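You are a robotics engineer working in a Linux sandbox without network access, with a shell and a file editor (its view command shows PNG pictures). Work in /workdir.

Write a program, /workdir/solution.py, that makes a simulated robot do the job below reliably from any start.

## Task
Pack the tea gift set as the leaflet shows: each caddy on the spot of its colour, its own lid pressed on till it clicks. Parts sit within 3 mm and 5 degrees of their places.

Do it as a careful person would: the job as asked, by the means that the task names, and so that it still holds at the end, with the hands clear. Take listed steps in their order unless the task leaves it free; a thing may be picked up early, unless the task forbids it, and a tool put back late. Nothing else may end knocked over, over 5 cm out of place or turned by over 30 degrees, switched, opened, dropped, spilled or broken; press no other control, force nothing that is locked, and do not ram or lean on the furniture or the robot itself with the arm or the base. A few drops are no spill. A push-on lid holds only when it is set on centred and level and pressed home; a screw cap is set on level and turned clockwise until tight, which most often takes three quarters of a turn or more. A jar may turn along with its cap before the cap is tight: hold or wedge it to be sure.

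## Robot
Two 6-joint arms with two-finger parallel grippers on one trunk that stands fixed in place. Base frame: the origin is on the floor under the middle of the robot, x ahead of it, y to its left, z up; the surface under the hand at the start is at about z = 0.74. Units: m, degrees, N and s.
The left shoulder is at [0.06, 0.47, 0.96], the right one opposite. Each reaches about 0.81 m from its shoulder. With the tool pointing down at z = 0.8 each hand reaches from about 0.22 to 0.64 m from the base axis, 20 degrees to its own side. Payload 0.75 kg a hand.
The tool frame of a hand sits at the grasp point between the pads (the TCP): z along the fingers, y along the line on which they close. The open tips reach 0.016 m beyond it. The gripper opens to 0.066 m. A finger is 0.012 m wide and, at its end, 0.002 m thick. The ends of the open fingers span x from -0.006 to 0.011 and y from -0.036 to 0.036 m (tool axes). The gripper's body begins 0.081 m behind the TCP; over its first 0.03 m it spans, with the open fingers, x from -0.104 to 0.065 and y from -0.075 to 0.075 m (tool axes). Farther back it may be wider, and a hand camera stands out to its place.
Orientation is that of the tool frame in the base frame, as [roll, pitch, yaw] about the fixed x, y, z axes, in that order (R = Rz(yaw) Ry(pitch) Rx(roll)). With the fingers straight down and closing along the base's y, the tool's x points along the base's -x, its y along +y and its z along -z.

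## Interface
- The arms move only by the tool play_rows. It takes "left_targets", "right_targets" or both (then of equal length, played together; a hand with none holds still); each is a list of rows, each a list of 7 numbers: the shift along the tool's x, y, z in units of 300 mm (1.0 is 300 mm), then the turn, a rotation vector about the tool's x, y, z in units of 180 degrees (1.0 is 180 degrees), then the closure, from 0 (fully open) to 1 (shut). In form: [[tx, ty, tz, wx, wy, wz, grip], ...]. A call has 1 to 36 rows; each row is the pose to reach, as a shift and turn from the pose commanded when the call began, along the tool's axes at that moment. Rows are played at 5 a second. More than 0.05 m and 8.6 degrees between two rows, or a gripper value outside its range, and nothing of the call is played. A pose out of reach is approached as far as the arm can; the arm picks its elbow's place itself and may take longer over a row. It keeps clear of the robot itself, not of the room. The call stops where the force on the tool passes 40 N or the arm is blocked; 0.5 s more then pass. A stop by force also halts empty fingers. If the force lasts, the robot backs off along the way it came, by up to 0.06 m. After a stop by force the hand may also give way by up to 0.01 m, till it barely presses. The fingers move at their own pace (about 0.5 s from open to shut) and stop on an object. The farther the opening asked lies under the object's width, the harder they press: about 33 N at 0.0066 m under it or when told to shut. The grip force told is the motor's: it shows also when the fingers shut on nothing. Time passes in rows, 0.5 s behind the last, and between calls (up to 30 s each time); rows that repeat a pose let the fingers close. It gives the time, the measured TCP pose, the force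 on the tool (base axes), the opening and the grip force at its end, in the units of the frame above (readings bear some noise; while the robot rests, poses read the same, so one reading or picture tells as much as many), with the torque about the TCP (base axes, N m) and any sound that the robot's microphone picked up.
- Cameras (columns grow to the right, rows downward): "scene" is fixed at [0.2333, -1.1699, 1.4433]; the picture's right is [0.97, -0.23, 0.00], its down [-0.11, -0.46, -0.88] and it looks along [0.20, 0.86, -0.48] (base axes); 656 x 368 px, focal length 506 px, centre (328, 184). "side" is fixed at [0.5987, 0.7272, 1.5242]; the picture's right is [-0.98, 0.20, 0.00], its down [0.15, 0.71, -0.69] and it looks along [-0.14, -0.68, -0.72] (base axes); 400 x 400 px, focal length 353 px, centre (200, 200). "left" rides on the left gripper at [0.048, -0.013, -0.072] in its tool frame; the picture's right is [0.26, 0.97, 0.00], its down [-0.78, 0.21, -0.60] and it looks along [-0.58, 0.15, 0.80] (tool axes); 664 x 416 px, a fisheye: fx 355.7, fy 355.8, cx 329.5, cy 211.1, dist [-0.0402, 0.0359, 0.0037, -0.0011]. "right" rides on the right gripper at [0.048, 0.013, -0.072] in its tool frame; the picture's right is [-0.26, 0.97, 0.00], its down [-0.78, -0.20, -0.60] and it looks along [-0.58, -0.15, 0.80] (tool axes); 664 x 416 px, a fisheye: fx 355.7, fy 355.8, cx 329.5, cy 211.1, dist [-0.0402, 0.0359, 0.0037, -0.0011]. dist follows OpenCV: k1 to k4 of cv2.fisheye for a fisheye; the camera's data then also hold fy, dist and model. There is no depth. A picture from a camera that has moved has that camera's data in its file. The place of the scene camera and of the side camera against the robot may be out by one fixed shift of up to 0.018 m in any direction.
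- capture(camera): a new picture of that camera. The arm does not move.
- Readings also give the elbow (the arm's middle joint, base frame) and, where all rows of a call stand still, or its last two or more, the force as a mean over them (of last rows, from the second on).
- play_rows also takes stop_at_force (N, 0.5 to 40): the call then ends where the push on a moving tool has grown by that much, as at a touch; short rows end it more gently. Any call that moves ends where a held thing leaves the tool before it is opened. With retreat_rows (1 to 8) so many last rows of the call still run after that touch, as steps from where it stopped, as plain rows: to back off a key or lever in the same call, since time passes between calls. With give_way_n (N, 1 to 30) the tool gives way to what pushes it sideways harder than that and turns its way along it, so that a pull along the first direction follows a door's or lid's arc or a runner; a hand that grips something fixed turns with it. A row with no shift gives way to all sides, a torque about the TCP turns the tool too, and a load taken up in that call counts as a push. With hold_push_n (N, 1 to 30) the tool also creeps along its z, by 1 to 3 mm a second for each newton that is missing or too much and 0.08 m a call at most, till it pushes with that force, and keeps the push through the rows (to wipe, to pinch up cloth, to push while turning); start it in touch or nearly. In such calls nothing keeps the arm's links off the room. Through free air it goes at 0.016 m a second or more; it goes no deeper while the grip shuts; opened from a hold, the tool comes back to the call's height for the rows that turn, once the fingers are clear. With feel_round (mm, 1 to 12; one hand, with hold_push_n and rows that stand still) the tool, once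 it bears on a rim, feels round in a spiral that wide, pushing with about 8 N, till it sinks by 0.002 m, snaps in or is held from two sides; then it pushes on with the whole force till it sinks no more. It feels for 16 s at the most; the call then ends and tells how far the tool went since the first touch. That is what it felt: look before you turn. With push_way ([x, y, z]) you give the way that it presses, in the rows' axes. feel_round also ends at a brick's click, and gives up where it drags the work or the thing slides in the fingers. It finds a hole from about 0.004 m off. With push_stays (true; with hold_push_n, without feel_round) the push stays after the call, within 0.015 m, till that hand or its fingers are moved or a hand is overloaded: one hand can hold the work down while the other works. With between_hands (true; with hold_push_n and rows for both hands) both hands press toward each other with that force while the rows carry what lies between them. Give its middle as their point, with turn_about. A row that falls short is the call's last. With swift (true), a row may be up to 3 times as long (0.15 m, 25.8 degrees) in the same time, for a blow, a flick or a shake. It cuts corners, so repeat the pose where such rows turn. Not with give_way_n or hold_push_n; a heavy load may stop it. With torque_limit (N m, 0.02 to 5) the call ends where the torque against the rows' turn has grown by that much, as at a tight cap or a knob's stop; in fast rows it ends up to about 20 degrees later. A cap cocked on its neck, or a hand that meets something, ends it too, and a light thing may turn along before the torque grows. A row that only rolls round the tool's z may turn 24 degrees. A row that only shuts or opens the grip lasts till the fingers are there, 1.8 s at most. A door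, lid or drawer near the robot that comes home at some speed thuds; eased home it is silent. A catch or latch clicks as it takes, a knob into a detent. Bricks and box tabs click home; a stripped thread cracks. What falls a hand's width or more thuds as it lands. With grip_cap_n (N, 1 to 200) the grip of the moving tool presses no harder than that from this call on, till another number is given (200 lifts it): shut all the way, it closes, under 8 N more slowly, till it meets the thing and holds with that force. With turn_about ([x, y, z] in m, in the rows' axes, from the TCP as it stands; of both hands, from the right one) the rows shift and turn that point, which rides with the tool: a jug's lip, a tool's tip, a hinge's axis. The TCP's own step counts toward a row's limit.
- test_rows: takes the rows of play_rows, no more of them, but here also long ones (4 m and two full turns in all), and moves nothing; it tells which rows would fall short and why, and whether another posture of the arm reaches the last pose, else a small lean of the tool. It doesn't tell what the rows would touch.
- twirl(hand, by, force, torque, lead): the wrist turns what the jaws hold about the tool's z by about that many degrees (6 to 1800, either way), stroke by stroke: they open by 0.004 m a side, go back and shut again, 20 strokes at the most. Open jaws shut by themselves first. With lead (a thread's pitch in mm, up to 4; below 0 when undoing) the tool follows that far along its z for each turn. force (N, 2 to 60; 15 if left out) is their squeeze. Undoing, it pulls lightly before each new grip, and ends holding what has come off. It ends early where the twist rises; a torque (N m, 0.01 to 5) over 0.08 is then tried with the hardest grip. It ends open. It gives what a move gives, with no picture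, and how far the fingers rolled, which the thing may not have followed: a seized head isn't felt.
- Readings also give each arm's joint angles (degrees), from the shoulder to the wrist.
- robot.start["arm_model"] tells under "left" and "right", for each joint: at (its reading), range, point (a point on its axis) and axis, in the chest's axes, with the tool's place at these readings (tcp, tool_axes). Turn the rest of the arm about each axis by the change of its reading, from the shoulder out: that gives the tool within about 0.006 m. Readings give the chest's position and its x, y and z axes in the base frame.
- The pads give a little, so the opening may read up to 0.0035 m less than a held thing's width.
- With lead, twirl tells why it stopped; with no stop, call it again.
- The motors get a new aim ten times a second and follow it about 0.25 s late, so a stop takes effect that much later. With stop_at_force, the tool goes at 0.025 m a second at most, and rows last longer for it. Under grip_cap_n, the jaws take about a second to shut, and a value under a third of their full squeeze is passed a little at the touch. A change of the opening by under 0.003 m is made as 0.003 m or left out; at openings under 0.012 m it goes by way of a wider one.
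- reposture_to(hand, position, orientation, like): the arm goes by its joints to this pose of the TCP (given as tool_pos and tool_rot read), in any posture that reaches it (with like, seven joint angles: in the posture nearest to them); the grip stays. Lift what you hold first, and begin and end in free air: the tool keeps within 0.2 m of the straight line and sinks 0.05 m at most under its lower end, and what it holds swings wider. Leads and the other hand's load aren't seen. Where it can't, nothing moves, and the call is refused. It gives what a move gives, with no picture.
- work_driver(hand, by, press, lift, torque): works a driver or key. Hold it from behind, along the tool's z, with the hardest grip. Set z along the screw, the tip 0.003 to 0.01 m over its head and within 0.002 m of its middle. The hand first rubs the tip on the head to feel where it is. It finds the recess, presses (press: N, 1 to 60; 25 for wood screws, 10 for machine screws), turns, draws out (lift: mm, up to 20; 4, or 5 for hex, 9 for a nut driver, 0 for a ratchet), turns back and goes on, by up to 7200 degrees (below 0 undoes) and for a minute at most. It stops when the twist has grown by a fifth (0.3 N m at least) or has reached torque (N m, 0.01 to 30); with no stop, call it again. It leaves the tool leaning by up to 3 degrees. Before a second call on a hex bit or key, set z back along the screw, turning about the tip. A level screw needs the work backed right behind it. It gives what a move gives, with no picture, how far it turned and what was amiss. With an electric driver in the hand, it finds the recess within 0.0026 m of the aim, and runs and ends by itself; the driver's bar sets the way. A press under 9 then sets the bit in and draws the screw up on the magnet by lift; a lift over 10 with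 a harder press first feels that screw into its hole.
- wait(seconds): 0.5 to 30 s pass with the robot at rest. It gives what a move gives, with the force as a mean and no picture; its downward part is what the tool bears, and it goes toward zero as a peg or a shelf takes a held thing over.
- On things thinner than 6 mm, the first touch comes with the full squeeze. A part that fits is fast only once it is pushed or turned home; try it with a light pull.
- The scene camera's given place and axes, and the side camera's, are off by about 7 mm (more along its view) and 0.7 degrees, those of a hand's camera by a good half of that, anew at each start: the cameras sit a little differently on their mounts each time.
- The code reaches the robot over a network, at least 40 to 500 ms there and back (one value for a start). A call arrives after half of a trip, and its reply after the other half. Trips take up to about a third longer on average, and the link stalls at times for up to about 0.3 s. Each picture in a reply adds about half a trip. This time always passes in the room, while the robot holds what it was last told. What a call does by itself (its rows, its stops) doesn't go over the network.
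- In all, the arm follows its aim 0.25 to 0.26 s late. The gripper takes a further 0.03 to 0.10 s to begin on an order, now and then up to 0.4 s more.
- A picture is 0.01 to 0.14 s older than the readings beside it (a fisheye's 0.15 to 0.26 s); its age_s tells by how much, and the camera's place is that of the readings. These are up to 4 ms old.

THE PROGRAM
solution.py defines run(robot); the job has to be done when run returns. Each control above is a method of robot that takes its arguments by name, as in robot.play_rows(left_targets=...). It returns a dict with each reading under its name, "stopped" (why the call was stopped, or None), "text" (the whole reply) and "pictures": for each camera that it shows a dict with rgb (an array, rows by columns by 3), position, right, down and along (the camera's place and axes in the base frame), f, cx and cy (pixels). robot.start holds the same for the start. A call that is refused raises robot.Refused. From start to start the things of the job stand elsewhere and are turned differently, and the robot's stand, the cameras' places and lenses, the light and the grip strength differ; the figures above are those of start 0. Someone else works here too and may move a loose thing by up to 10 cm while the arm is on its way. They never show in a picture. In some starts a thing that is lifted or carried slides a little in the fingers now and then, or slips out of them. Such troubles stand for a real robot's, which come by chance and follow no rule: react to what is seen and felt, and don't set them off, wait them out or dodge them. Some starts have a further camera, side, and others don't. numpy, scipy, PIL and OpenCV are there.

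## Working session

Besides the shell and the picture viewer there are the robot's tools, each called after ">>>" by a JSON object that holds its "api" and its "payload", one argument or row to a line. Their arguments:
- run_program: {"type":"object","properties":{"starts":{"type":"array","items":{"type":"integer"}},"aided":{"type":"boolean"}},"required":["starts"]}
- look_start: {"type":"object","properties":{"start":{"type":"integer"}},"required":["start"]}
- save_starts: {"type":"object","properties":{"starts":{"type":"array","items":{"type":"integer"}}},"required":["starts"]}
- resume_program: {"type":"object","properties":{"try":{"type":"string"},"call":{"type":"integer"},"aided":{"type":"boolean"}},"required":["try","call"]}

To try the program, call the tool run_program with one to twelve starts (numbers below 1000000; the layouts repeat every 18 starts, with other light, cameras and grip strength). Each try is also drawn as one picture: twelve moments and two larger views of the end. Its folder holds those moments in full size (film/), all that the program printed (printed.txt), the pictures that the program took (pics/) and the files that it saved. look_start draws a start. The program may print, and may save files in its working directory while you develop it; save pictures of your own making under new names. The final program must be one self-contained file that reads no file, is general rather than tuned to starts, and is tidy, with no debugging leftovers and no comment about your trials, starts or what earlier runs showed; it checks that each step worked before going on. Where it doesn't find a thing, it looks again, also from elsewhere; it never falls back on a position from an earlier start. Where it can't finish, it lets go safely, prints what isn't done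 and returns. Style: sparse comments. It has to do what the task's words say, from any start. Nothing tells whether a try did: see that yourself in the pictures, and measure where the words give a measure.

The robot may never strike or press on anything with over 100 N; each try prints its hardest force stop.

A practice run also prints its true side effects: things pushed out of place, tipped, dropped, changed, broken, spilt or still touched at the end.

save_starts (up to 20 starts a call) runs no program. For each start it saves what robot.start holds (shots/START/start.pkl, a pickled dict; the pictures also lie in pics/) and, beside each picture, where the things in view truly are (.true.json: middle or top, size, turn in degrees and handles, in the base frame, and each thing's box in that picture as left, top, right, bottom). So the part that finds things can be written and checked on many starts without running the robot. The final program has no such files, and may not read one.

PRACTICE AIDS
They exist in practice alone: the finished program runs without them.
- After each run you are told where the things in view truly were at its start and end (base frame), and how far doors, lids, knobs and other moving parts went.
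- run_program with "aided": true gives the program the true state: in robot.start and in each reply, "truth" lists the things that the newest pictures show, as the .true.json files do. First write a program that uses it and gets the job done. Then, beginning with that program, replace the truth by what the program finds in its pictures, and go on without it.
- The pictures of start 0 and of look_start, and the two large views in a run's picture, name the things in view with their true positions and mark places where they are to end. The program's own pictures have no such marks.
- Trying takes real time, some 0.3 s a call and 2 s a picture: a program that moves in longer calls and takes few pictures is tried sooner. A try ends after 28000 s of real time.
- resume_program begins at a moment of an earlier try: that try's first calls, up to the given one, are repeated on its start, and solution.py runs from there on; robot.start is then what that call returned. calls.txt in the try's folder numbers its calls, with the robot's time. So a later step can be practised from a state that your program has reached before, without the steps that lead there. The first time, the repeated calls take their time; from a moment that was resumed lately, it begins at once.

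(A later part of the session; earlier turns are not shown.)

```bash
cd /workdir && cat src/c_vision* src/d_models*
```

```text
# ---------------------------------------------------------------- pictures and model fitting

def tones(rgb):
    """Log brightness and two log colour ratios."""
    v = np.log(np.maximum(rgb, 0) + 10.0)
    return np.stack([v.mean(-1), v[..., 0] - v[..., 1], v[..., 2] - (v[..., 0] + v[..., 1]) / 2], -1)


DARK = 36
MATERIAL = {name: k for k, name in enumerate([*PALETTE, *MIXTURES])}
SHADES = np.array([np.resize([MATERIAL[n] for n in MIXTURES.get(name, [name])], 4) for name in MATERIAL])
USUAL = np.array([p[:3] for p in PALETTE.values()], float)
TONE = tones(USUAL)
TONE_WIDTH = np.array([p[3:] for p in PALETTE.values()], float)


def misfit(tone, material, shaded=False):
    off = (tone[..., None, :] - TONE[SHADES[material]]) / TONE_WIDTH[SHADES[material]]
    if shaded:
        off[..., 0] = np.maximum(off[..., 0], -1.5)
    return np.square(off).sum(-1).min(-1)


class Frame:
    """A pose within a parent frame, perhaps with a solid shape."""

    def __init__(self, T, parent=None, shape=None):
        self.T, self.parent, self.shape = T, parent, shape

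    @property
    def world(self):
        return self.T if self.parent is None else self.parent.world @ self.T

    def within(self, other):
        return self is other or (self.parent is not None and self.parent.within(other))


class View:
    """One fisheye picture, the frame of the camera that took it, and the fingers in front of it."""

    def __init__(self, picture, frame, fingers, gain):
        self.frame, self.fingers = frame, fingers
        self.focal = np.array([picture["f"], picture.get("fy", picture["f"])])
        self.centre = np.array([picture["cx"], picture["cy"]]) - 0.5
        self.dist = np.asarray(picture.get("dist", np.zeros(4)), float)
        self.raw = np.asarray(picture["rgb"])
        self.size = np.array(self.raw.shape[1::-1])
        self.balance(gain)

    def balance(self, gain):
        self.gain = np.array(gain, float)
        light = cv2.GaussianBlur(np.square(self.raw, dtype=np.float32), (0, 0), 0.6)
        self.rgb = np.sqrt(light) * self.gain.astype(np.float32)

    def moved(self, hand):
        """The same camera and fingers with the hand at another pose."""
        view, hand = copy.copy(self), Frame(hand)
        view.frame = Frame(self.frame.T, hand)
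        view.fingers = [Frame(finger.T, hand, finger.shape) for finger in self.fingers]
        return view

    def grid(self, step):
        return np.stack(np.meshgrid(*(np.arange(step / 2 - 0.5, n, step) for n in self.size)), -1)

    def weigh(self):
        """Rates each pixel for each material against the bare ground."""
        tone = tones(cv2.resize(self.rgb, self.size // 2, interpolation=cv2.INTER_AREA)).astype(np.float32)
        off = [np.square((tone - np.float32(usual)) / np.float32(width)).sum(-1) for usual, width in zip(TONE, TONE_WIDTH)]
        likeness = np.exp(np.array(off) / -12)[SHADES].max(1)
        ground = np.maximum(likeness[[MATERIAL["mat"], MATERIAL["table"]]].max(0), 0.2)
        self.evidence = np.array([cv2.dilate(layer, np.ones((2, 2))) for layer in likeness - ground])
        self.clear = np.ones(ground.shape, bool)
        self.mask([])

    def mask(self, known):
        """Leaves what the fingers and known bodies cover out of searches."""
        grid = self.grid(6)
        covered = np.isfinite(self.cast(self.rays(grid.reshape(-1, 2)), known)[0]).reshape(grid.shape[:2])
        self.clear &= cv2.resize(covered.astype(np.float32), self.size // 2) < 0.3

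    def shows(self, body):
        centre = apply(body.world, body.shape.middle)
        off = math.asin(min(1.0, body.shape.radius / norm(centre - self.eye))) / DEG
        return off > 60 or angle(centre - self.eye, self.frame.world[:3, 2]) < 62 + off

    def _bent(self, theta):
        return theta * np.polyval([*self.dist[::-1], 1], theta * theta)

    def project(self, points):
        T = self.frame.world
        local = (points - T[:3, 3]) @ T[:3, :3]
        off = np.maximum(np.hypot(local[..., 0], local[..., 1]), 1e-9)
        theta = np.minimum(np.arctan2(off, local[..., 2]), 1.4)
        return local[..., :2] * (self._bent(theta) / off)[..., None] * self.focal + self.centre

    def rays(self, pixels):
        flat = (pixels - self.centre) / self.focal
        bent = np.maximum(np.hypot(flat[..., 0], flat[..., 1]), 1e-9)
        table = np.linspace(0, 1.4, 400)
        theta = np.interp(bent, self._bent(table), table)
        local = np.concatenate([flat * (np.sin(theta) / bent)[..., None], np.cos(theta)[..., None]], -1)
        return local @ self.frame.world[:3, :3].T

    @property
    def eye(self):
        return self.frame.world[:3, 3]

    def inside(self, pixels, margin=2):
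        return np.all((pixels >= margin) & (pixels <= self.size - 1 - margin), -1)

    def sample(self, pixels, image=None):
        image = self.rgb if image is None else image
        flat = pixels.reshape(-1, 2).astype(np.float32)
        padded = np.vstack([flat, np.zeros((512 - len(flat) % 512, 2), np.float32)]).reshape(-1, 512, 2)
        values = cv2.remap(image, padded, None, cv2.INTER_LINEAR, borderMode=cv2.BORDER_REPLICATE)
        return values.reshape(-1, *image.shape[2:])[:len(flat)].reshape(pixels.shape[:-1] + image.shape[2:])

    def cast(self, rays, scene):
        """Depth, material and index of the body that each ray meets first."""
        depth = np.full(len(rays), np.inf)
        material, owner = np.zeros(len(rays), int), np.full(len(rays), -1)
        for k, body in enumerate([*scene, *self.fingers]):
            T = body.world
            d, m = body.shape.cast((self.eye - T[:3, 3]) @ T[:3, :3], rays @ T[:3, :3])
            nearer = d < depth
            depth[nearer], material[nearer], owner[nearer] = d[nearer], m[nearer], k
        return depth, material, owner


class Edges:
    """The colour edges of one body that a view should show, and where they were found."""

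    def __init__(self, view, body, scene, reach):
        self.view, self.body, self.reach = view, body, reach
        T = body.world
        points, tangents = body.shape.outline(apply(inv(T), view.eye))
        world = apply(T, points)
        pixels = view.project(world)
        keep = np.flatnonzero(view.inside(pixels, 5))
        distance = np.linalg.norm(world[keep] - view.eye, axis=1)
        keep = keep[view.cast(unit(world[keep] - view.eye), scene)[0] > distance - 1.5 * MM]
        along = view.project(world[keep] + MM * tangents[keep] @ T[:3, :3].T) - pixels[keep]
        normals = unit(along)[:, ::-1] * [1, -1]
        probes = pixels[keep, None] + np.array([-2.6, -0.7, 0.7, 2.6])[:, None] * normals[:, None]
        sides, owners = (a.reshape(-1, 4) for a in view.cast(view.rays(probes.reshape(-1, 2)), scene)[1:])
        own = owners == [*scene, *view.fingers].index(body)
        clean = (sides[:, 0] == sides[:, 1]) & (sides[:, 2] == sides[:, 3]) & (sides[:, 1] != sides[:, 2])
        clean &= ((sides != MATERIAL["hidden"]) & (own | (sides != MATERIAL["finger"]))).all(1)
        clean &= own.any(1) & (np.linalg.norm(along, axis=1) > 0.15)
        cells = np.column_stack([np.round(pixels[keep] / 4), sides[:, 1:3].min(1), sides[:, 1:3].max(1)])[clean]
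        chosen = np.flatnonzero(clean)[np.unique(cells, axis=0, return_index=True)[1]]
        self.points, self.pixels = points[keep][chosen], pixels[keep][chosen]
        self.normals, self.sides, self.own = normals[chosen], sides[chosen, 1:3], own[chosen, 1:3]
        self._search(int(reach))

    def _search(self, reach):
        steps = np.arange(-reach - 3, reach + 4, dtype=float)
        line = self.pixels[:, None] + steps[:, None] * self.normals[:, None]
        across = self.normals[:, None, ::-1] * [1.3, -1.3]
        rgb = sum(self.view.sample(line + k * across) for k in (-1, 0, 1)) / 3
        tone = tones(rgb)
        before, after = (tone[:, :-6] + tone[:, 1:-5]) / 2, (tone[:, 6:] + tone[:, 5:-1]) / 2
        first, second = self.sides[:, :1], self.sides[:, 1:]
        fits, crossed = (misfit(before, first), misfit(after, second)), (misfit(before, second), misfit(after, first))
        # What lies behind a body may be in deep shade, so long as it differs from the body.
        cost = sum(np.where(self.own[:, k, None] | (crossed[k] < fits[1 - k] + 6), fits[k],
                            misfit(side, self.sides[:, k, None], True)) for k, side in enumerate((before, after)))
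        swapped = sum(crossed)
        slope = np.linalg.norm(np.square(rgb[:, 2:]) - np.square(rgb[:, :-2]), axis=2)
        low, mid, high = slope[:, 1:-3], slope[:, 2:-2], slope[:, 3:-1]
        contrast = np.linalg.norm((after - before) * [1, 1.5, 1.5], axis=2)
        good = (mid >= low) & (mid > high) & (mid > 350) & (contrast > 0.1) & (cost < 22) & (cost < swapped + 1)
        good &= self.view.inside(line[:, 3:-3], 3)
        score = cost - 8 * np.minimum(contrast, 0.6) + 4 * np.square(steps[3:-3] / reach)
        best = np.where(good, score, np.inf).argmin(1) if len(good) else np.zeros(0, int)
        each = np.arange(len(best))
        low, mid, high = low[each, best], mid[each, best], high[each, best]
        self.offsets = steps[3:-3][best] + 0.5 * (high - low) / np.maximum(2 * mid - low - high, 1e-6)
        self.found = good[each, best]
        self.expected = int(np.sum(self.found | (rgb[:, reach:reach + 7].mean(2).max(1) > DARK)))

    def residuals(self):
        """Pixel residuals, their gradients by the world points, and those points."""
        world = apply(self.body.world, self.points[self.found])
        moved = self.view.project(world + np.vstack([np.zeros(3), 1e-5 * np.eye(3)])[:, None])
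        along = ((moved - self.pixels[self.found]) * self.normals[self.found]).sum(2)
        return along[0] - self.offsets[self.found], (along[1:] - along[0]).T / 1e-5, world

    def matched(self, within=1.5):
        return int((np.abs(self.residuals()[0]) < within).sum())


def fit(views, scene, reaches, free, cov):
    """Moves the free frames, within their joint covariance, till the bodies' edges match the views.

    reaches tells for each body how many pixels off its edges may be at first.
    Returns the edges and the frames' new covariance.
    """
    start, prior = [frame.T for frame in free], np.linalg.inv(cov)
    passes = 2 + max(0, math.ceil(math.log(max(reaches.values(), default=3) / 5, 1.8)))
    edges, info = [], prior
    for level in range(passes):
        edges = [Edges(view, body, scene, max(3, reach / 1.8 ** level))
                 for view in views for body, reach in reaches.items()]
        for share in np.geomspace(1 / 2, 1 / 6, 4):
            info = prior.copy()
            pull = prior @ np.concatenate([gap(T, frame.T) for T, frame in zip(start, free)])
            for edge in (e for e in edges if e.found.any()):
                residual, gradient, world = edge.residuals()
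                J = np.zeros((len(residual), len(pull)))
                for k, frame in enumerate(free):
                    sign = edge.body.within(frame) - edge.view.frame.within(frame)
                    if sign:
                        R = np.eye(3) if frame.parent is None else frame.parent.world[:3, :3]
                        lever = np.cross(world - frame.world[:3, 3], gradient)
                        J[:, 6 * k:6 * k + 6] = sign * np.hstack([gradient @ R, lever @ R])
                width = max(0.6, share * edge.reach)
                weight = 1 / np.square(1 + np.square(residual / (2 * width))) / (0.5 + len(residual) / 60)
                info += (J.T * weight) @ J
                pull -= J.T @ (weight * residual)
            for frame, step in zip(free, np.linalg.solve(info, pull).reshape(-1, 6)):
                frame.T = nudged(frame.T, step)
    return edges, np.linalg.inv(info)


def agreement(views, shape, poses, skip=1):
    """How well the views' colours bear out the shape at each pose, from -1 to 1."""
    R, total, count = poses[:, :3, :3], np.zeros(len(poses)), np.zeros(len(poses))
    middles = R @ shape.middle + poses[:, :3, 3]
    for view in views:
        distance = np.linalg.norm(view.eye - middles, axis=1)
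        seen = np.flatnonzero(view.inside(view.project(middles), -20) & (distance < 0.55))
        nearest = (np.einsum("nij,ni->nj", R[seen], view.eye - middles[seen]) @ DIRECTIONS.T).argmax(1)
        for k in np.unique(nearest):
            group, (points, material) = seen[nearest == k], shape.look(k)
            pixels = view.project(points[::skip] @ R[group].transpose(0, 2, 1) + poses[group, None, :3, 3])
            x, y = np.moveaxis(np.clip(pixels / 2 + 0.25, 0, view.size // 2 - 1).astype(int), -1, 0)
            weight = (view.inside(pixels) & view.clear[y, x]) * skip * np.minimum(0.33 / distance[group, None], 1) ** 2
            total[group] += (view.evidence[material[::skip], y, x] * weight).sum(1)
            count[group] += weight.sum(1)
    return total / (count + 16)

# ---------------------------------------------------------------- the parts of the set

PITCH = 66
FLOOR = 8
ROW = 33


class Kind:
    """What a thing is: its family and colour, its shape in its own frame and its weight in newtons."""

    def __init__(self, family, shape, weight=0.0, colour=""):
        self.family, self.shape, self.weight, self.colour = family, shape, weight, colour
        self.name = f"{colour} {family}".strip()
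        self.round = family in ("caddy", "lid", "cup")
        self.height = shape.high[2]


def finger_shape(sign):
    shape = Shape().prism([(-1.2, 0, 16.75), (8.8, 0, 16.75), (8.8, sign * 1.65, 16.75), (-1.2, sign * 1.65, 16.75)],
                          [(-15.8, sign * 4, -25), (17.3, sign * 4, -25), (17.3, sign * 19.5, -25),
                           (-15.8, sign * 19.5, -25)], "finger")
    near = [(-16.8, 3.5, -24), (17.8, 3.5, -24), (17.8, 20, -24), (-16.8, 20, -24)]
    far = [(-24, 3.5, -75), (31, 3.5, -75), (31, 25, -75), (-24, 25, -75)]
    shape.prism(np.multiply(near, [1, sign, 1]), np.multiply(far, [1, sign, 1]), "hidden", edges=False)
    knuckle = [(20, -39), (26, -44), (30.5, -51), (31.5, -57), (28, -64), (20, -64)]
    return shape.prism([(x, sign * 3.5, z) for x, z in knuckle], [(x, sign * 25, z) for x, z in knuckle],
                       "hidden", edges=False).done(2)


def palm_shape():
    shape = Shape().box((-30, 30), (-75, 75), (-115, -78), "hidden").box((-32, 32), (-32, 32), (-230, -115), "hidden")
    camera = [(56, -66), (68, -82), (52, -94), (40, -78)]
    shape.prism([(x, -26, z) for x, z in camera], [(x, 26, z) for x, z in camera], "hidden")
    return shape.box((-104, -45), (-26, 26), (-160, -105), "hidden").done(12)


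def tray_shape(colours):
    shape = Shape().box((-75.8, 75.8), (-141.9, 141.9), (0, 7.9), "red")
    shape.box((-66.2, 66.2), (-132.2, 132.2), (7.9, FLOOR), "cream")
    profile = [(66.2, 132.2, 7.9), (70.2, 136.3, 7.9), (70.2, 136.3, 36.6), (67.6, 133.7, 39.6), (66.2, 132.2, 39.6)]
    for s in (-1, 1):
        shape.prism([(s * x, -y, z) for x, y, z in profile], [(s * x, y, z) for x, y, z in profile], "gold")
        shape.prism([(-x, s * y, z) for x, y, z in profile], [(x, s * y, z) for x, y, z in profile], "gold")
        shape.box((-5.5, 5.5), (s * 127.7, s * 132.2), (FLOOR, 39.6), "hidden", edges=False)
        for y in (-PITCH, 0, PITCH):
            shape.box((s * 61.7, s * 66.2), (y - 5.5, y + 5.5), (FLOOR, 39.6), "hidden", edges=False)
    for k, colour in enumerate(colours):
        shape.cone((FLOOR, FLOOR + 0.05), (22.5, 22.5), colour, at=(ROW, (1.5 - k) * PITCH), rims=(1,))
    return shape.done(6)


def divider_shape(length, notches, from_top):
    def plate(outline):
        shape.prism([(x, -1.5, z) for x, z in outline], [(x, 1.5, z) for x, z in outline], "red")

    shape, cuts = Shape(), [-length / 2, *(n + d for n in notches for d in (-2, 2)), length / 2]
    for a, b in zip(cuts[::2], cuts[1::2]):
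        sides = []
        for x, inward in ((a, 1), (b, -1)):
            if x in (cuts[0], cuts[-1]):
                side = [(2.2, 0), (0, 3), (0, 31.7)]
            else:
                side = [(0, 0), (0, 26), (1.8, 31.7)] if from_top else [(1.8, 0), (0, 5.7), (0, 31.7)]
            sides += [(x + inward * back, z) for back, z in side[::inward]]
        plate(sides)
    for n in notches:
        low, high = (0, 15) if from_top else (16.5, 31.7)
        plate([(n - 2, low), (n + 2, low), (n + 2, high), (n - 2, high)])
    return shape.done(2)


def holder_shape(length):
    xs = (-length / 2, length / 2)
    return Shape().box(xs, (2.7, 10), (0, 12), "holder").box(xs, (-10, -2.7), (0, 12), "holder").done(5)


def caddy_shape(colour, closed):
    shape = Shape().cone((0, 7), (23.8, 23.8), colour, rims=(0,)).cone((7, 38), (23.8, 23.8), colour + " side", rims=())
    if closed:
        return shape.cone((38, 60.5), (23.8, 23.8), colour, rims=(1,)).cone((60.5, 61.4), (23.8, 23.2), colour).done(3)
    shape.cone((38, 47.5), (23.8, 23.8), colour, rims=(1,)).cone((47.5, 55), (22, 22), "tin", rims=(0,))
    return shape.cone((55, 57.2), (22, 20.3), "tin", top="mouth", rims=(1,)).done(3)


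def lid_shape(colour):
    return Shape().cone((0, 13), (23.8, 23.8), colour).cone((13, 13.9), (23.8, 23.2), colour, rims=(1,)).done(3)


def cup_shape():
    shape = Shape().cone((0, 3), (15.9, 16.5), "china").cone((3, 13.1), (16.5, 23.1), "china", rims=(1,))
    shape.cone((13.1, 37.4), (23.1, 24.4), "china", rims=(1,)).cone((37.4, 40.5), (24.4, 24.6), "stripe", rims=(1,))
    shape.cone((40.5, 46.8), (24.6, 25), "china", top="rim", rims=(1,))
    return shape.cone((46.8, 46.85), (22, 22), "bowl", rims=(1,)).done(3)


def cover_shape():
    shape = Shape().box((-140.1, 140.1), (-74.1, 74.1), (0, 69), "red")
    for s in (-1, 1):
        shape.box((-127.3, 127.3), (s * 12, s * 61.2), (69, 69.05), "any")
    turn = (np.arange(8) + 0.5) * np.pi / 4
    u, v = 6.2 * np.cos(turn), 6.2 * np.sin(turn)
    rings = [np.column_stack([x + u * math.cos(tilt * DEG), v, z + u * math.sin(tilt * DEG)])
             for x, z, tilt in ((44.3, 69, 0), (44.3, 85.5, 0), (40, 96, 45), (29.5, 100.3, 90))]
    rings += [ring * [-1, 1, 1] for ring in rings[::-1]]
    for near, far in zip(rings, rings[1:]):
        shape.prism(near, far, "gold")
    return shape.done(6)


FINGERS = {sign: finger_shape(sign) for sign in (-1, 1)}
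PALM = palm_shape()
FOREARM = Shape().cone((-50, 340), (50, 50), "hidden").done(12)
TABLE = Kind("table", Shape().box((-205, 500), (-580, 1200), (-39, -9), "table", edges=False).done(12))
LEAFLET = Kind("leaflet", Shape().prism([(205, -330, -9), (480, -330, -9), (480, -330, 450), (350, -330, 450)],
                                        [(205, 170, -9), (480, 170, -9), (480, 170, 450), (350, 170, 450)],
                                        "any", edges=False).done(12))
PLATFORM = Kind("platform", Shape().box((-200, 175), (-700, 700), (500, 840), "any", edges=False).done(12))
UNSEEN = Kind("unseen", Shape().box((250, 900), (-800, 800), (700, 860), "any", edges=False).done(12))
MAT = Kind("mat", Shape().box((-180, 180), (-450, 450), (-9, 0), "table", "mat").done(12))
TRAY = Kind("tray", tray_shape(["spot"] * 4))
LONG = Kind("long divider", divider_shape(263, (-PITCH, 0, PITCH), True), 0.2)
SHORT = Kind("short divider", divider_shape(130.6, (0,), False), 0.1)
HOLDERS = {LONG: Kind("holder", holder_shape(160)), SHORT: Kind("holder", holder_shape(80))}
CADDIES = {colour: Kind("caddy", caddy_shape(colour, False), 0.6, colour) for colour in COLOURS}
CLOSED = {colour: Kind("caddy", caddy_shape(colour, True), 0.7, colour) for colour in COLOURS}
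LIDS = {colour: Kind("lid", lid_shape(colour), 0.1, colour) for colour in COLOURS}
CUP = Kind("cup", cup_shape(), 0.5)
COVER = Kind("cover", cover_shape(), 1.5)
```

```bash
cd /workdir && cat src/e_arm.py src/f_world.py
```

```text
# ---------------------------------------------------------------- arms

LINKS = np.array([(0, 0, 0), (0.06, 0, 0.3), (0, 0, 0.3), (0, 0, 0), (0, 0, 0), (0, 0, 0.1997)])
AXES = (2, 1, 1, 2, 1, 2)
LIMITS = np.array([(-120, 120), (-60, 66), (20, 160), (-150, 150), (10, 120), (-166, 166)]) * DEG
SPAN = 0.598
STIFFNESS = np.array([45.0, 265.0, 300.0, 15.0, 100.0, 15.0])
LAG = np.array([[0.15, 2.2, 0.95, 0.2, 0.35, 0.2], [-0.15, 0.3, 0.1, -0.2, -0.2, -0.2]]) * DEG
OPEN = 0.066
PAD = np.array([4.3, 0, 12]) * MM


def chain(q):
    """Joint axes, points on them and the tool's pose, seen from the shoulder."""
    R, p, axes, points = np.eye(3), np.zeros(3), [], []
    for value, axis, link in zip(q, AXES, LINKS):
        axes.append(R[:, axis])
        points.append(p)
        R = R @ rot(value * np.eye(3)[axis])
        p = p + R @ link
    return np.array(axes), np.array(points), pose(p, R)


def jacobian(q, offset=(0, 0, 0)):
    axes, points, T = chain(q)
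    return np.vstack([np.cross(axes, T[:3, 3] + offset - points).T, axes.T])


def solve(T):
    """Elbow-up joint angles for a tool pose seen from the shoulder, and the wrist's distance."""
    wrist = T[:3, 3] - LINKS[5, 2] * T[:3, 2]
    upper, fore, crank = norm(LINKS[1]), LINKS[2, 2], math.atan2(LINKS[1, 0], LINKS[1, 2])
    span, yaw = norm(wrist), math.atan2(wrist[1], wrist[0])
    bend = math.acos(max(-1.0, min(1.0, (span ** 2 - upper ** 2 - fore ** 2) / (2 * upper * fore))))
    pitch = math.atan2(norm(wrist[:2]), wrist[2]) - math.atan2(fore * math.sin(bend), upper + fore * math.cos(bend))
    M = (rot([0, 0, yaw]) @ rot([0, pitch + bend, 0])).T @ T[:3, :3]
    return np.array([yaw, pitch - crank, bend + crank, math.atan2(M[1, 2], M[0, 2]),
                     math.acos(max(-1.0, min(1.0, M[2, 2]))), math.atan2(M[2, 1], -M[2, 0])]), span


def tool(azimuth, lean, roll=0.0):
    """Fingers pointing down, then leaned toward the azimuth; the camera is on the lower side."""
    return rot_z(azimuth) @ rot_y(-lean) @ np.diag([-1.0, 1.0, -1.0]) @ rot_z(roll)


def closure(opening):
    return float(np.clip((OPEN - opening) / OPEN, 0, 1))


def eased(count):
    u = np.arange(1, count + 1) / count
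    return u - 0.6 * np.sin(2 * np.pi * u) / (2 * np.pi)


class Arm:
    """One arm: its calibration, its hand, and motion that makes up for joint friction and sag."""

    def __init__(self, robot, side):
        self.robot, self.side = robot, side
        self.sign = sign = 1 if side == "left" else -1
        self.shoulder = np.array([0.06, 0.47 * sign, 0.96])
        right, along = unit([0.256 * sign, 0.9667, 0.0004]), unit([-0.5766, 0.1528 * sign, 0.8026])
        down = unit(np.cross(along, right))
        self.mount = pose([0.0482, -0.0128 * sign, -0.0716], np.column_stack([np.cross(down, along), down, along]))
        self.camera = self.mount.copy()
        self.offsets, self.base, self.flange = np.zeros(6), pose(self.shoulder), pose()
        self.lag = LAG.copy()
        self.held, self.grip, self.gain, self.sounds = None, 0.0, np.ones(3), ""
        self.low, self.span, self.bias = False, OPEN, np.zeros(3)
        self.read(robot.start)
        self.command, self.synced = chain(self.q - self.trail(self.q))[2], False

    def read(self, reply):
        R = Rotation.from_euler("xyz", reply[self.side + "_tool_rot"], degrees=True).as_matrix()
        self.width, self.force = reply[self.side + "_width"], np.array(reply[self.side + "_ft_force"])
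        self.reply = reply
        self.place(pose(reply[self.side + "_tool_pos"] + self.bias, R))

    def refine(self, reading):
        """Takes the finer reading that comes with a picture."""
        self.bias += 0.15 * np.clip(reading[:3, 3] - self.shoulder - chain(self.q)[2][:3, 3], -MM, MM)
        self.place(reading)

    def place(self, reading):
        self.q = solve(shifted(reading, -self.shoulder))[0]
        self.hand = Frame(self.true(self.q))
        if self.held:
            self.held.parent = self.hand

    def fingers(self):
        return [Frame(pose([0, sign * self.width / 2, 0]), self.hand, FINGERS[sign]) for sign in (-1, 1)]

    def body(self):
        elbow, wrist = apply(self.base, chain(self.q)[1][2:4])
        return [*self.fingers(), Frame(pose(), self.hand, PALM), Frame(pose(elbow, swing(UP, wrist - elbow)), None, FOREARM)]

    def holds(self):
        """Whether the fingers still stand on what they gripped."""
        return self.width > self.span - min(0.6 * self.span, 6 * MM) and self.reply[self.side + "_finger_force"] > 3

    def clicked(self):
        return "snap" in self.sounds or "click" in self.sounds

    def true(self, q):
        return self.base @ chain(q + self.offsets)[2] @ self.flange

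    def joints(self, T, margin=0.0):
        """Readings at which the hand truly is at T, or None where it can't be."""
        q, span = solve(inv(self.base) @ T @ inv(self.flange))
        q = q - self.offsets
        if span > SPAN - margin or np.any(q < LIMITS[:, 0]) or np.any(q > LIMITS[:, 1]):
            return None
        return q

    def sensitivity(self, q):
        """How the true hand pose changes with the joint offsets, the base and the flange."""
        T = self.true(q)
        return np.hstack([np.kron(np.eye(2), self.base[:3, :3]) @ jacobian(q + self.offsets),
                          carrying(T[:3, 3] - self.base[:3, 3]), np.kron(np.eye(2), T[:3, :3])])

    def correct(self, step):
        self.offsets = self.offsets + step[:6]
        self.base, self.flange = nudged(self.base, step[6:12]), nudged(self.flange, step[12:])

    def sync(self):
        """Makes the commanded pose known again."""
        T = chain(self.q - self.trail(self.q))[2]
        turn = Rotation.from_matrix(T[:3, :3]).as_euler("xyz", degrees=True)
        with contextlib.suppress(self.robot.Refused):
            self.read(self.robot.reposture_to(hand=self.side, position=(T[:3, 3] + self.shoulder).tolist(),
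                                              orientation=turn.tolist()))
            self.command, self.synced = T, True

    def play(self, aims):
        """Commands a sequence of joint angles; tells whether all of it was played."""
        poses, last = [], solve(self.command)[0]
        for aim in aims:
            step = gap(chain(aim)[2], chain(last)[2])
            count = math.ceil(max(norm(step[:3]) / 0.04, norm(step[3:]) / (7 * DEG), 0.5))
            poses += [chain(last + (aim - last) * (k + 1) / count)[2] for k in range(count)]
            last = aim
        for first in range(0, len(poses), 36):
            batch = poses[first:first + 36]
            steps = [inv(self.command) @ T for T in batch]
            rows = [[*map(float, S[:3, 3] / 0.3), *map(float, rotvec(S[:3, :3]) / np.pi), self.grip] for S in steps]
            try:
                self.read(self.robot.play_rows(**{self.side + "_targets": rows}))
            except self.robot.Refused:
                return False
            self.command = batch[-1]
            self.sounds += str(self.reply.get("heard", ""))
            if self.reply["stopped"]:
                self.command, self.synced = chain(self.q - self.trail(self.q))[2], False
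                return False
        return True

    def yielding(self, q, force, point):
        """How far the joints give when the tool presses with a force at a point of its frame."""
        return jacobian(q, chain(q)[2][:3, :3] @ point)[:3].T @ force / STIFFNESS

    def trail(self, q, way=np.zeros(6)):
        """How far the joints stay off their command after moving the given way."""
        lag = self.lag.mean(0) + way * (self.lag[1] - self.lag[0]) / 2
        lag[1] *= max(0.5, norm(chain(q)[1][3, :2]) / 0.52)
        if self.held:
            lag += self.yielding(q, -self.held.kind.weight * UP, self.held.T[:3, 3])
        return lag

    def follow(self, path, free=True, hold=2):
        """Leads the joints along a path, each commanded ahead by its friction; in free air that is relearnt."""
        at, way, aims = self.q.copy(), np.zeros(6), []
        for q in path:
            moves = np.abs(q - at) > 0.05 * DEG
            way, at = np.where(moves, np.sign(q - at), way), np.where(moves, q, at)
            aims.append(q - self.trail(q, way))
        done = self.play(aims + aims[-1:] * hold)
        if done and free:
            miss = np.clip(self.q - path[-1], -0.5 * DEG, 0.5 * DEG) * np.abs(way)
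            self.lag += miss * (0.35 + 0.15 * np.outer([-1, 1], way))
            self.lag = np.clip(self.lag, LAG - 1.2 * DEG, LAG + 1.2 * DEG)
        return done

    def line(self, start, end, step):
        """Joint angles along the straight way between two poses, or None where it leaves the reach."""
        way = gap(end, start)
        count = math.ceil(max(norm(way[:3]) / step, norm(way[3:]) / (5 * DEG), 0.5))
        path = [self.joints(nudged(start, way * u), -0.004) for u in eased(count)]
        return None if any(q is None for q in path) else path

    def move(self, T, step=0.02, **options):
        path = self.line(self.true(self.q), T, step)
        return path is not None and self.follow(path, **options)

    def marks(self):
        """The points of the hand's frame that have to be exact: the fingertips, or the foot of what they hold."""
        if not self.held:
            return PAD[None]
        ends = [0] if self.held.kind.round else [-1, 1]
        return apply(self.held.T, np.outer(ends, [self.held.shape.high[0], 0, 0]))

    def miss(self, T):
        """How far the marks are from where they would be at T: across and up."""
        off = apply(self.hand.T, self.marks()) - apply(T, self.marks())
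        return np.linalg.norm(off[:, :2], axis=1).max(), off[:, 2].mean()

    def trim(self, T, **options):
        """Takes out a small sideways miss with the wrist alone, which is finer than the heavy joints."""
        def errors(q):
            hand = self.true(q)
            return np.append((apply(hand, self.marks()) - apply(T, self.marks()))[:, :2], 0.04 * gap(hand, T)[3:])

        steps = 1e-3 * np.eye(6)[3:]
        J = np.column_stack([errors(self.q + step) - errors(self.q) for step in steps])
        return self.follow([self.q - np.linalg.lstsq(J, errors(self.q), rcond=None)[0] @ steps], **options)

    def settle(self, T, across, up, **options):
        """Goes straight to T and corrects what is left over, till the marks are within so much across and up."""
        for _ in range(7):
            miss, turn = self.miss(T), norm(gap(self.hand.T, T)[3:]) / DEG
            close = abs(miss[1]) < up and turn < 1.5
            if close and miss[0] < across:
                break
            if not (self.trim(T, **options) if close and miss[0] < 3.5 * MM else self.move(T, 0.012, **options)):
                return False
        return True

    def press(self, T, force, point):
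        """Goes straight to T and bears down there with a force, at a point of the tool's frame."""
        path = self.line(self.true(self.q), T, 0.005)
        if path is None:
            return False
        give, rows = self.yielding(path[-1], -force * UP, point), math.ceil(force / 3)
        return self.follow(path + [path[-1] + give * (k + 1) / rows for k in range(rows)], free=False, hold=3)

    def rest(self):
        """Takes the load off the tool where it stands."""
        return self.follow([self.q], free=False)

    def jaws(self, opening):
        self.grip = closure(opening)
        return self.play([solve(self.command)[0]] * 3)

# ---------------------------------------------------------------- what is known about the room

ARM_PRIOR = np.diag(np.square([*np.multiply([0.7, 0.5, 0.5, 2.5, 2.5, 2.5], DEG), 9 * MM, 4 * MM, 3 * MM,
                               *[0.25 * DEG] * 3, *[1.0 * MM] * 3, *[0.5 * DEG] * 3]))
ARM_DRIFT = np.diag(np.square([*np.multiply([0.02, 0.02, 0.03, 0.06, 0.06, 0.06], DEG), *[0.12 * MM] * 3, *[0] * 9]))


class Thing(Frame):
    def __init__(self, kind, T, parent=None):
        super().__init__(T, parent, kind.shape)
        self.kind, self.origin, self.packed, self.lost = kind, T, False, False
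        self.expected = self.matched = 0

    @property
    def centre(self):
        return apply(self.world, self.shape.middle)

    @property
    def share(self):
        """How much of its outline the last picture bore out."""
        return self.matched / (self.expected + 5)

    def correct(self, step):
        self.T = nudged(self.T, step)


def camera_pose(picture):
    u, _, v = np.linalg.svd(np.column_stack([picture["right"], picture["down"], picture["along"]]))
    return pose(picture["position"], u @ v)


class World:
    """The things and the arms' calibrations, under one covariance that every picture narrows."""

    def __init__(self, robot):
        self.robot, self.things, self.slots, self.cov = robot, [], {}, np.zeros((0, 0))
        self.tray = self.mat = None
        self.surroundings = [Thing(PLATFORM, pose())]
        self.arms = [Arm(robot, "left"), Arm(robot, "right")]
        for arm in self.arms:
            self.reset(arm, ARM_PRIOR)

    def reset(self, owner, cov):
        if owner not in self.slots:
            self.slots[owner] = slice(len(self.cov), len(self.cov) + len(cov))
            self.cov = np.pad(self.cov, (0, len(cov)))
        slot = self.slots[owner]
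        self.cov[slot], self.cov[:, slot] = 0, 0
        self.cov[slot, slot] = cov

    def loosen(self, owner, cov):
        self.cov[self.slots[owner], self.slots[owner]] += cov

    def jolt(self, across):
        """The tray may have been pushed by so many millimetres, and what is packed in it by a little more."""
        G = np.zeros((len(self.cov), 6))
        for thing in self.things:
            if thing is self.tray or thing.packed:
                G[self.slots[thing]] = carrying(thing.T[:3, 3] - self.tray.T[:3, 3])
                self.loosen(thing, thing.kind.round * spread(0.4, 0.4, 0, 0, 0, 0))
        self.cov += G @ spread(across, across, 0, 0, 0, across / 3) @ G.T

    def add(self, kind, T, cov, beside=None):
        """A new thing; one placed beside another shares that one's doubt."""
        thing = Thing(kind, T)
        self.things.append(thing)
        self.reset(thing, 0 * cov)
        if beside:
            self.cov[self.slots[thing]] = self.cov[self.slots[beside]]
            self.cov[:, self.slots[thing]] = self.cov[:, self.slots[beside]]
        self.loosen(thing, cov)
        return thing

    def all(self, family):
        return [thing for thing in self.things if thing.kind.family == family]

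    def standing(self, *but):
        """Everything that is known to be somewhere and isn't in a hand."""
        held = [arm.held for arm in self.arms]
        return [thing for thing in self.surroundings + self.things if not (thing.lost or thing in held or thing in but)]

    def scene(self, view):
        bodies = [thing for thing in self.surroundings + self.things if not thing.lost] + self.other(view.arm).body()
        return [body for body in bodies if view.shows(body)]

    def other(self, arm):
        return self.arms[1 - self.arms.index(arm)]

    def view(self, arm, picture=None):
        """A picture from the hand, with the hand where its calibration puts it."""
        picture = picture or self.robot.capture(camera=arm.side)["pictures"][arm.side]
        arm.refine(camera_pose(picture) @ inv(arm.mount))
        view = View(picture, Frame(arm.camera, arm.hand), arm.fingers(), arm.gain)
        view.arm, view.q = arm, arm.q
        self.balance(view)
        return view

    def balance(self, view):
        """Scales the picture's colours till the large surfaces show their usual ones."""
        pixels = view.grid(14).reshape(-1, 2)
        seen = view.sample(pixels)
        if self.mat:
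            material = view.cast(view.rays(pixels), self.scene(view))[1]
            plain = np.isin(material, [MATERIAL[name] for name in ("mat", "cream", "table")])
            plain &= misfit(tones(seen), material) < 25
        else:
            material, tone = np.full(len(seen), MATERIAL["mat"]), tones(seen)
            plain = (np.abs(tone[:, 1:]).max(1) < 0.2) & (seen.mean(1) > 55) & (view.rays(pixels)[:, 2] < -0.6)
        if plain.sum() > 25:
            view.balance(view.gain * np.median(USUAL[material[plain]] / np.maximum(seen[plain], 1), 0))
            view.arm.gain = view.gain

    def fit_camera(self, view):
        """Places the camera on the hand by the outline of the fingers."""
        fits = []
        for shift in [(0, 0, 0), *itertools.product((-4 * MM, 4 * MM), repeat=3)]:
            view.frame.T = shifted(view.arm.mount, shift)
            edges, _ = fit([view], [], dict.fromkeys(view.fingers, 40), [view.frame], spread(4, 4, 4, 0.35, 0.35, 0.35))
            fits.append((sum(edge.matched(1) for edge in edges) - norm(shift), view.frame.T))
        view.frame.T = view.arm.camera = max(fits, key=lambda f: f[0])[1]

    def absorb(self, H, before, after, change):
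        """Spreads what was learnt about the quantities H over everything that is tied to them."""
        gain = self.cov @ H.T @ np.linalg.inv(before)
        cov = self.cov - gain @ (before - after) @ gain.T
        self.cov = (cov + cov.T) / 2
        for owner, slot in self.slots.items():
            owner.correct(gain[slot] @ change)

    def anchor(self, view, thing, seen):
        """Takes in that the view shows the thing roughly at a given place."""
        hand, H = view.frame.parent, np.zeros((3, len(self.cov)))
        H[:, self.slots[view.arm]] = -carrying(seen - hand.T[:3, 3])[:3] @ view.arm.sensitivity(view.q)
        H[:, self.slots[thing]] = np.eye(3, 6)
        self.absorb(H, H @ self.cov @ H.T + np.eye(3) * (10 * MM) ** 2, 0, seen - thing.T[:3, 3])
        hand.T = view.arm.true(view.q)

    def level(self, thing, z):
        """Takes in that the thing stands flat at a height."""
        H = np.zeros((3, len(self.cov)))
        H[:, self.slots[thing]] = np.eye(6)[2:5]
        change = np.array([z - thing.T[2, 3], *rotvec(swing(thing.T[:3, 2], UP))[:2]])
        self.absorb(H, H @ self.cov @ H.T + spread(0, 0, 0.2, 0.2, 0.2, 0)[2:5, 2:5], 0, change)

    def learn(self, view):
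        """Fits the hand and everything known to the view; things that don't match it are left out."""
        arm, hand = view.arm, view.frame.parent
        hand.T = arm.true(view.q)
        scene = self.scene(view)
        self.loosen(arm, ARM_DRIFT)
        for thing in self.things:
            thing.expected = thing.matched = 0
        # A divider is edge-on to the camera of the hand that holds it.
        things = [thing for thing in scene if thing in self.slots and not (thing is arm.held and thing.kind in HOLDERS)]
        while things:
            free = [hand, *things]
            start = [frame.T for frame in free]
            H = np.zeros((6 * len(free), len(self.cov)))
            H[:6, self.slots[arm]] = arm.sensitivity(view.q)
            for k, thing in enumerate(things, 1):
                H[6 * k:6 * k + 6, self.slots[thing]] = np.eye(6)
            before = H @ self.cov @ H.T
            before[:6, :6] += spread(0.15, 0.15, 0.15, 0.03, 0.03, 0.03) + 0.002 * np.diag(np.diag(before)[:6])
            reaches = {thing: self.doubt(view, thing, before, k) for k, thing in enumerate(things, 1)}
            view.edges, after = fit([view], scene, reaches, free, before)
            for edge in view.edges:
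                edge.body.expected, edge.body.matched = edge.expected, edge.matched()
            change = np.concatenate([gap(frame.T, T) for frame, T in zip(free, start)])
            for frame, T in zip(free, start):
                frame.T = T
            good = [thing for thing in things if thing.matched >= 0.3 * thing.expected or not thing.matched]
            if len(good) == len(things):
                self.absorb(H, before, after, change)
                break
            things = good
        hand.T = arm.true(view.q)
        return view

    @staticmethod
    def doubt(view, thing, cov, k):
        """How many pixels off the thing's edges may be."""
        centre, G = thing.centre, np.zeros((6, len(cov)))
        G[:, 6 * k:6 * k + 6] = np.eye(6)
        if thing is not view.arm.held:
            G[:, :6] = -carrying(centre - view.frame.parent.T[:3, 3])
        variance, size = np.diag(G @ cov @ G.T), min(thing.shape.radius, 0.15)
        error = math.sqrt(variance[:3].sum() + variance[3:].sum() * size ** 2 / 2)
        return float(np.clip(2 * error * view.focal[0] / max(norm(centre - view.eye) - size / 2, 0.09), 4, 40))

    def look(self, arm):
        return self.learn(self.view(arm))
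```

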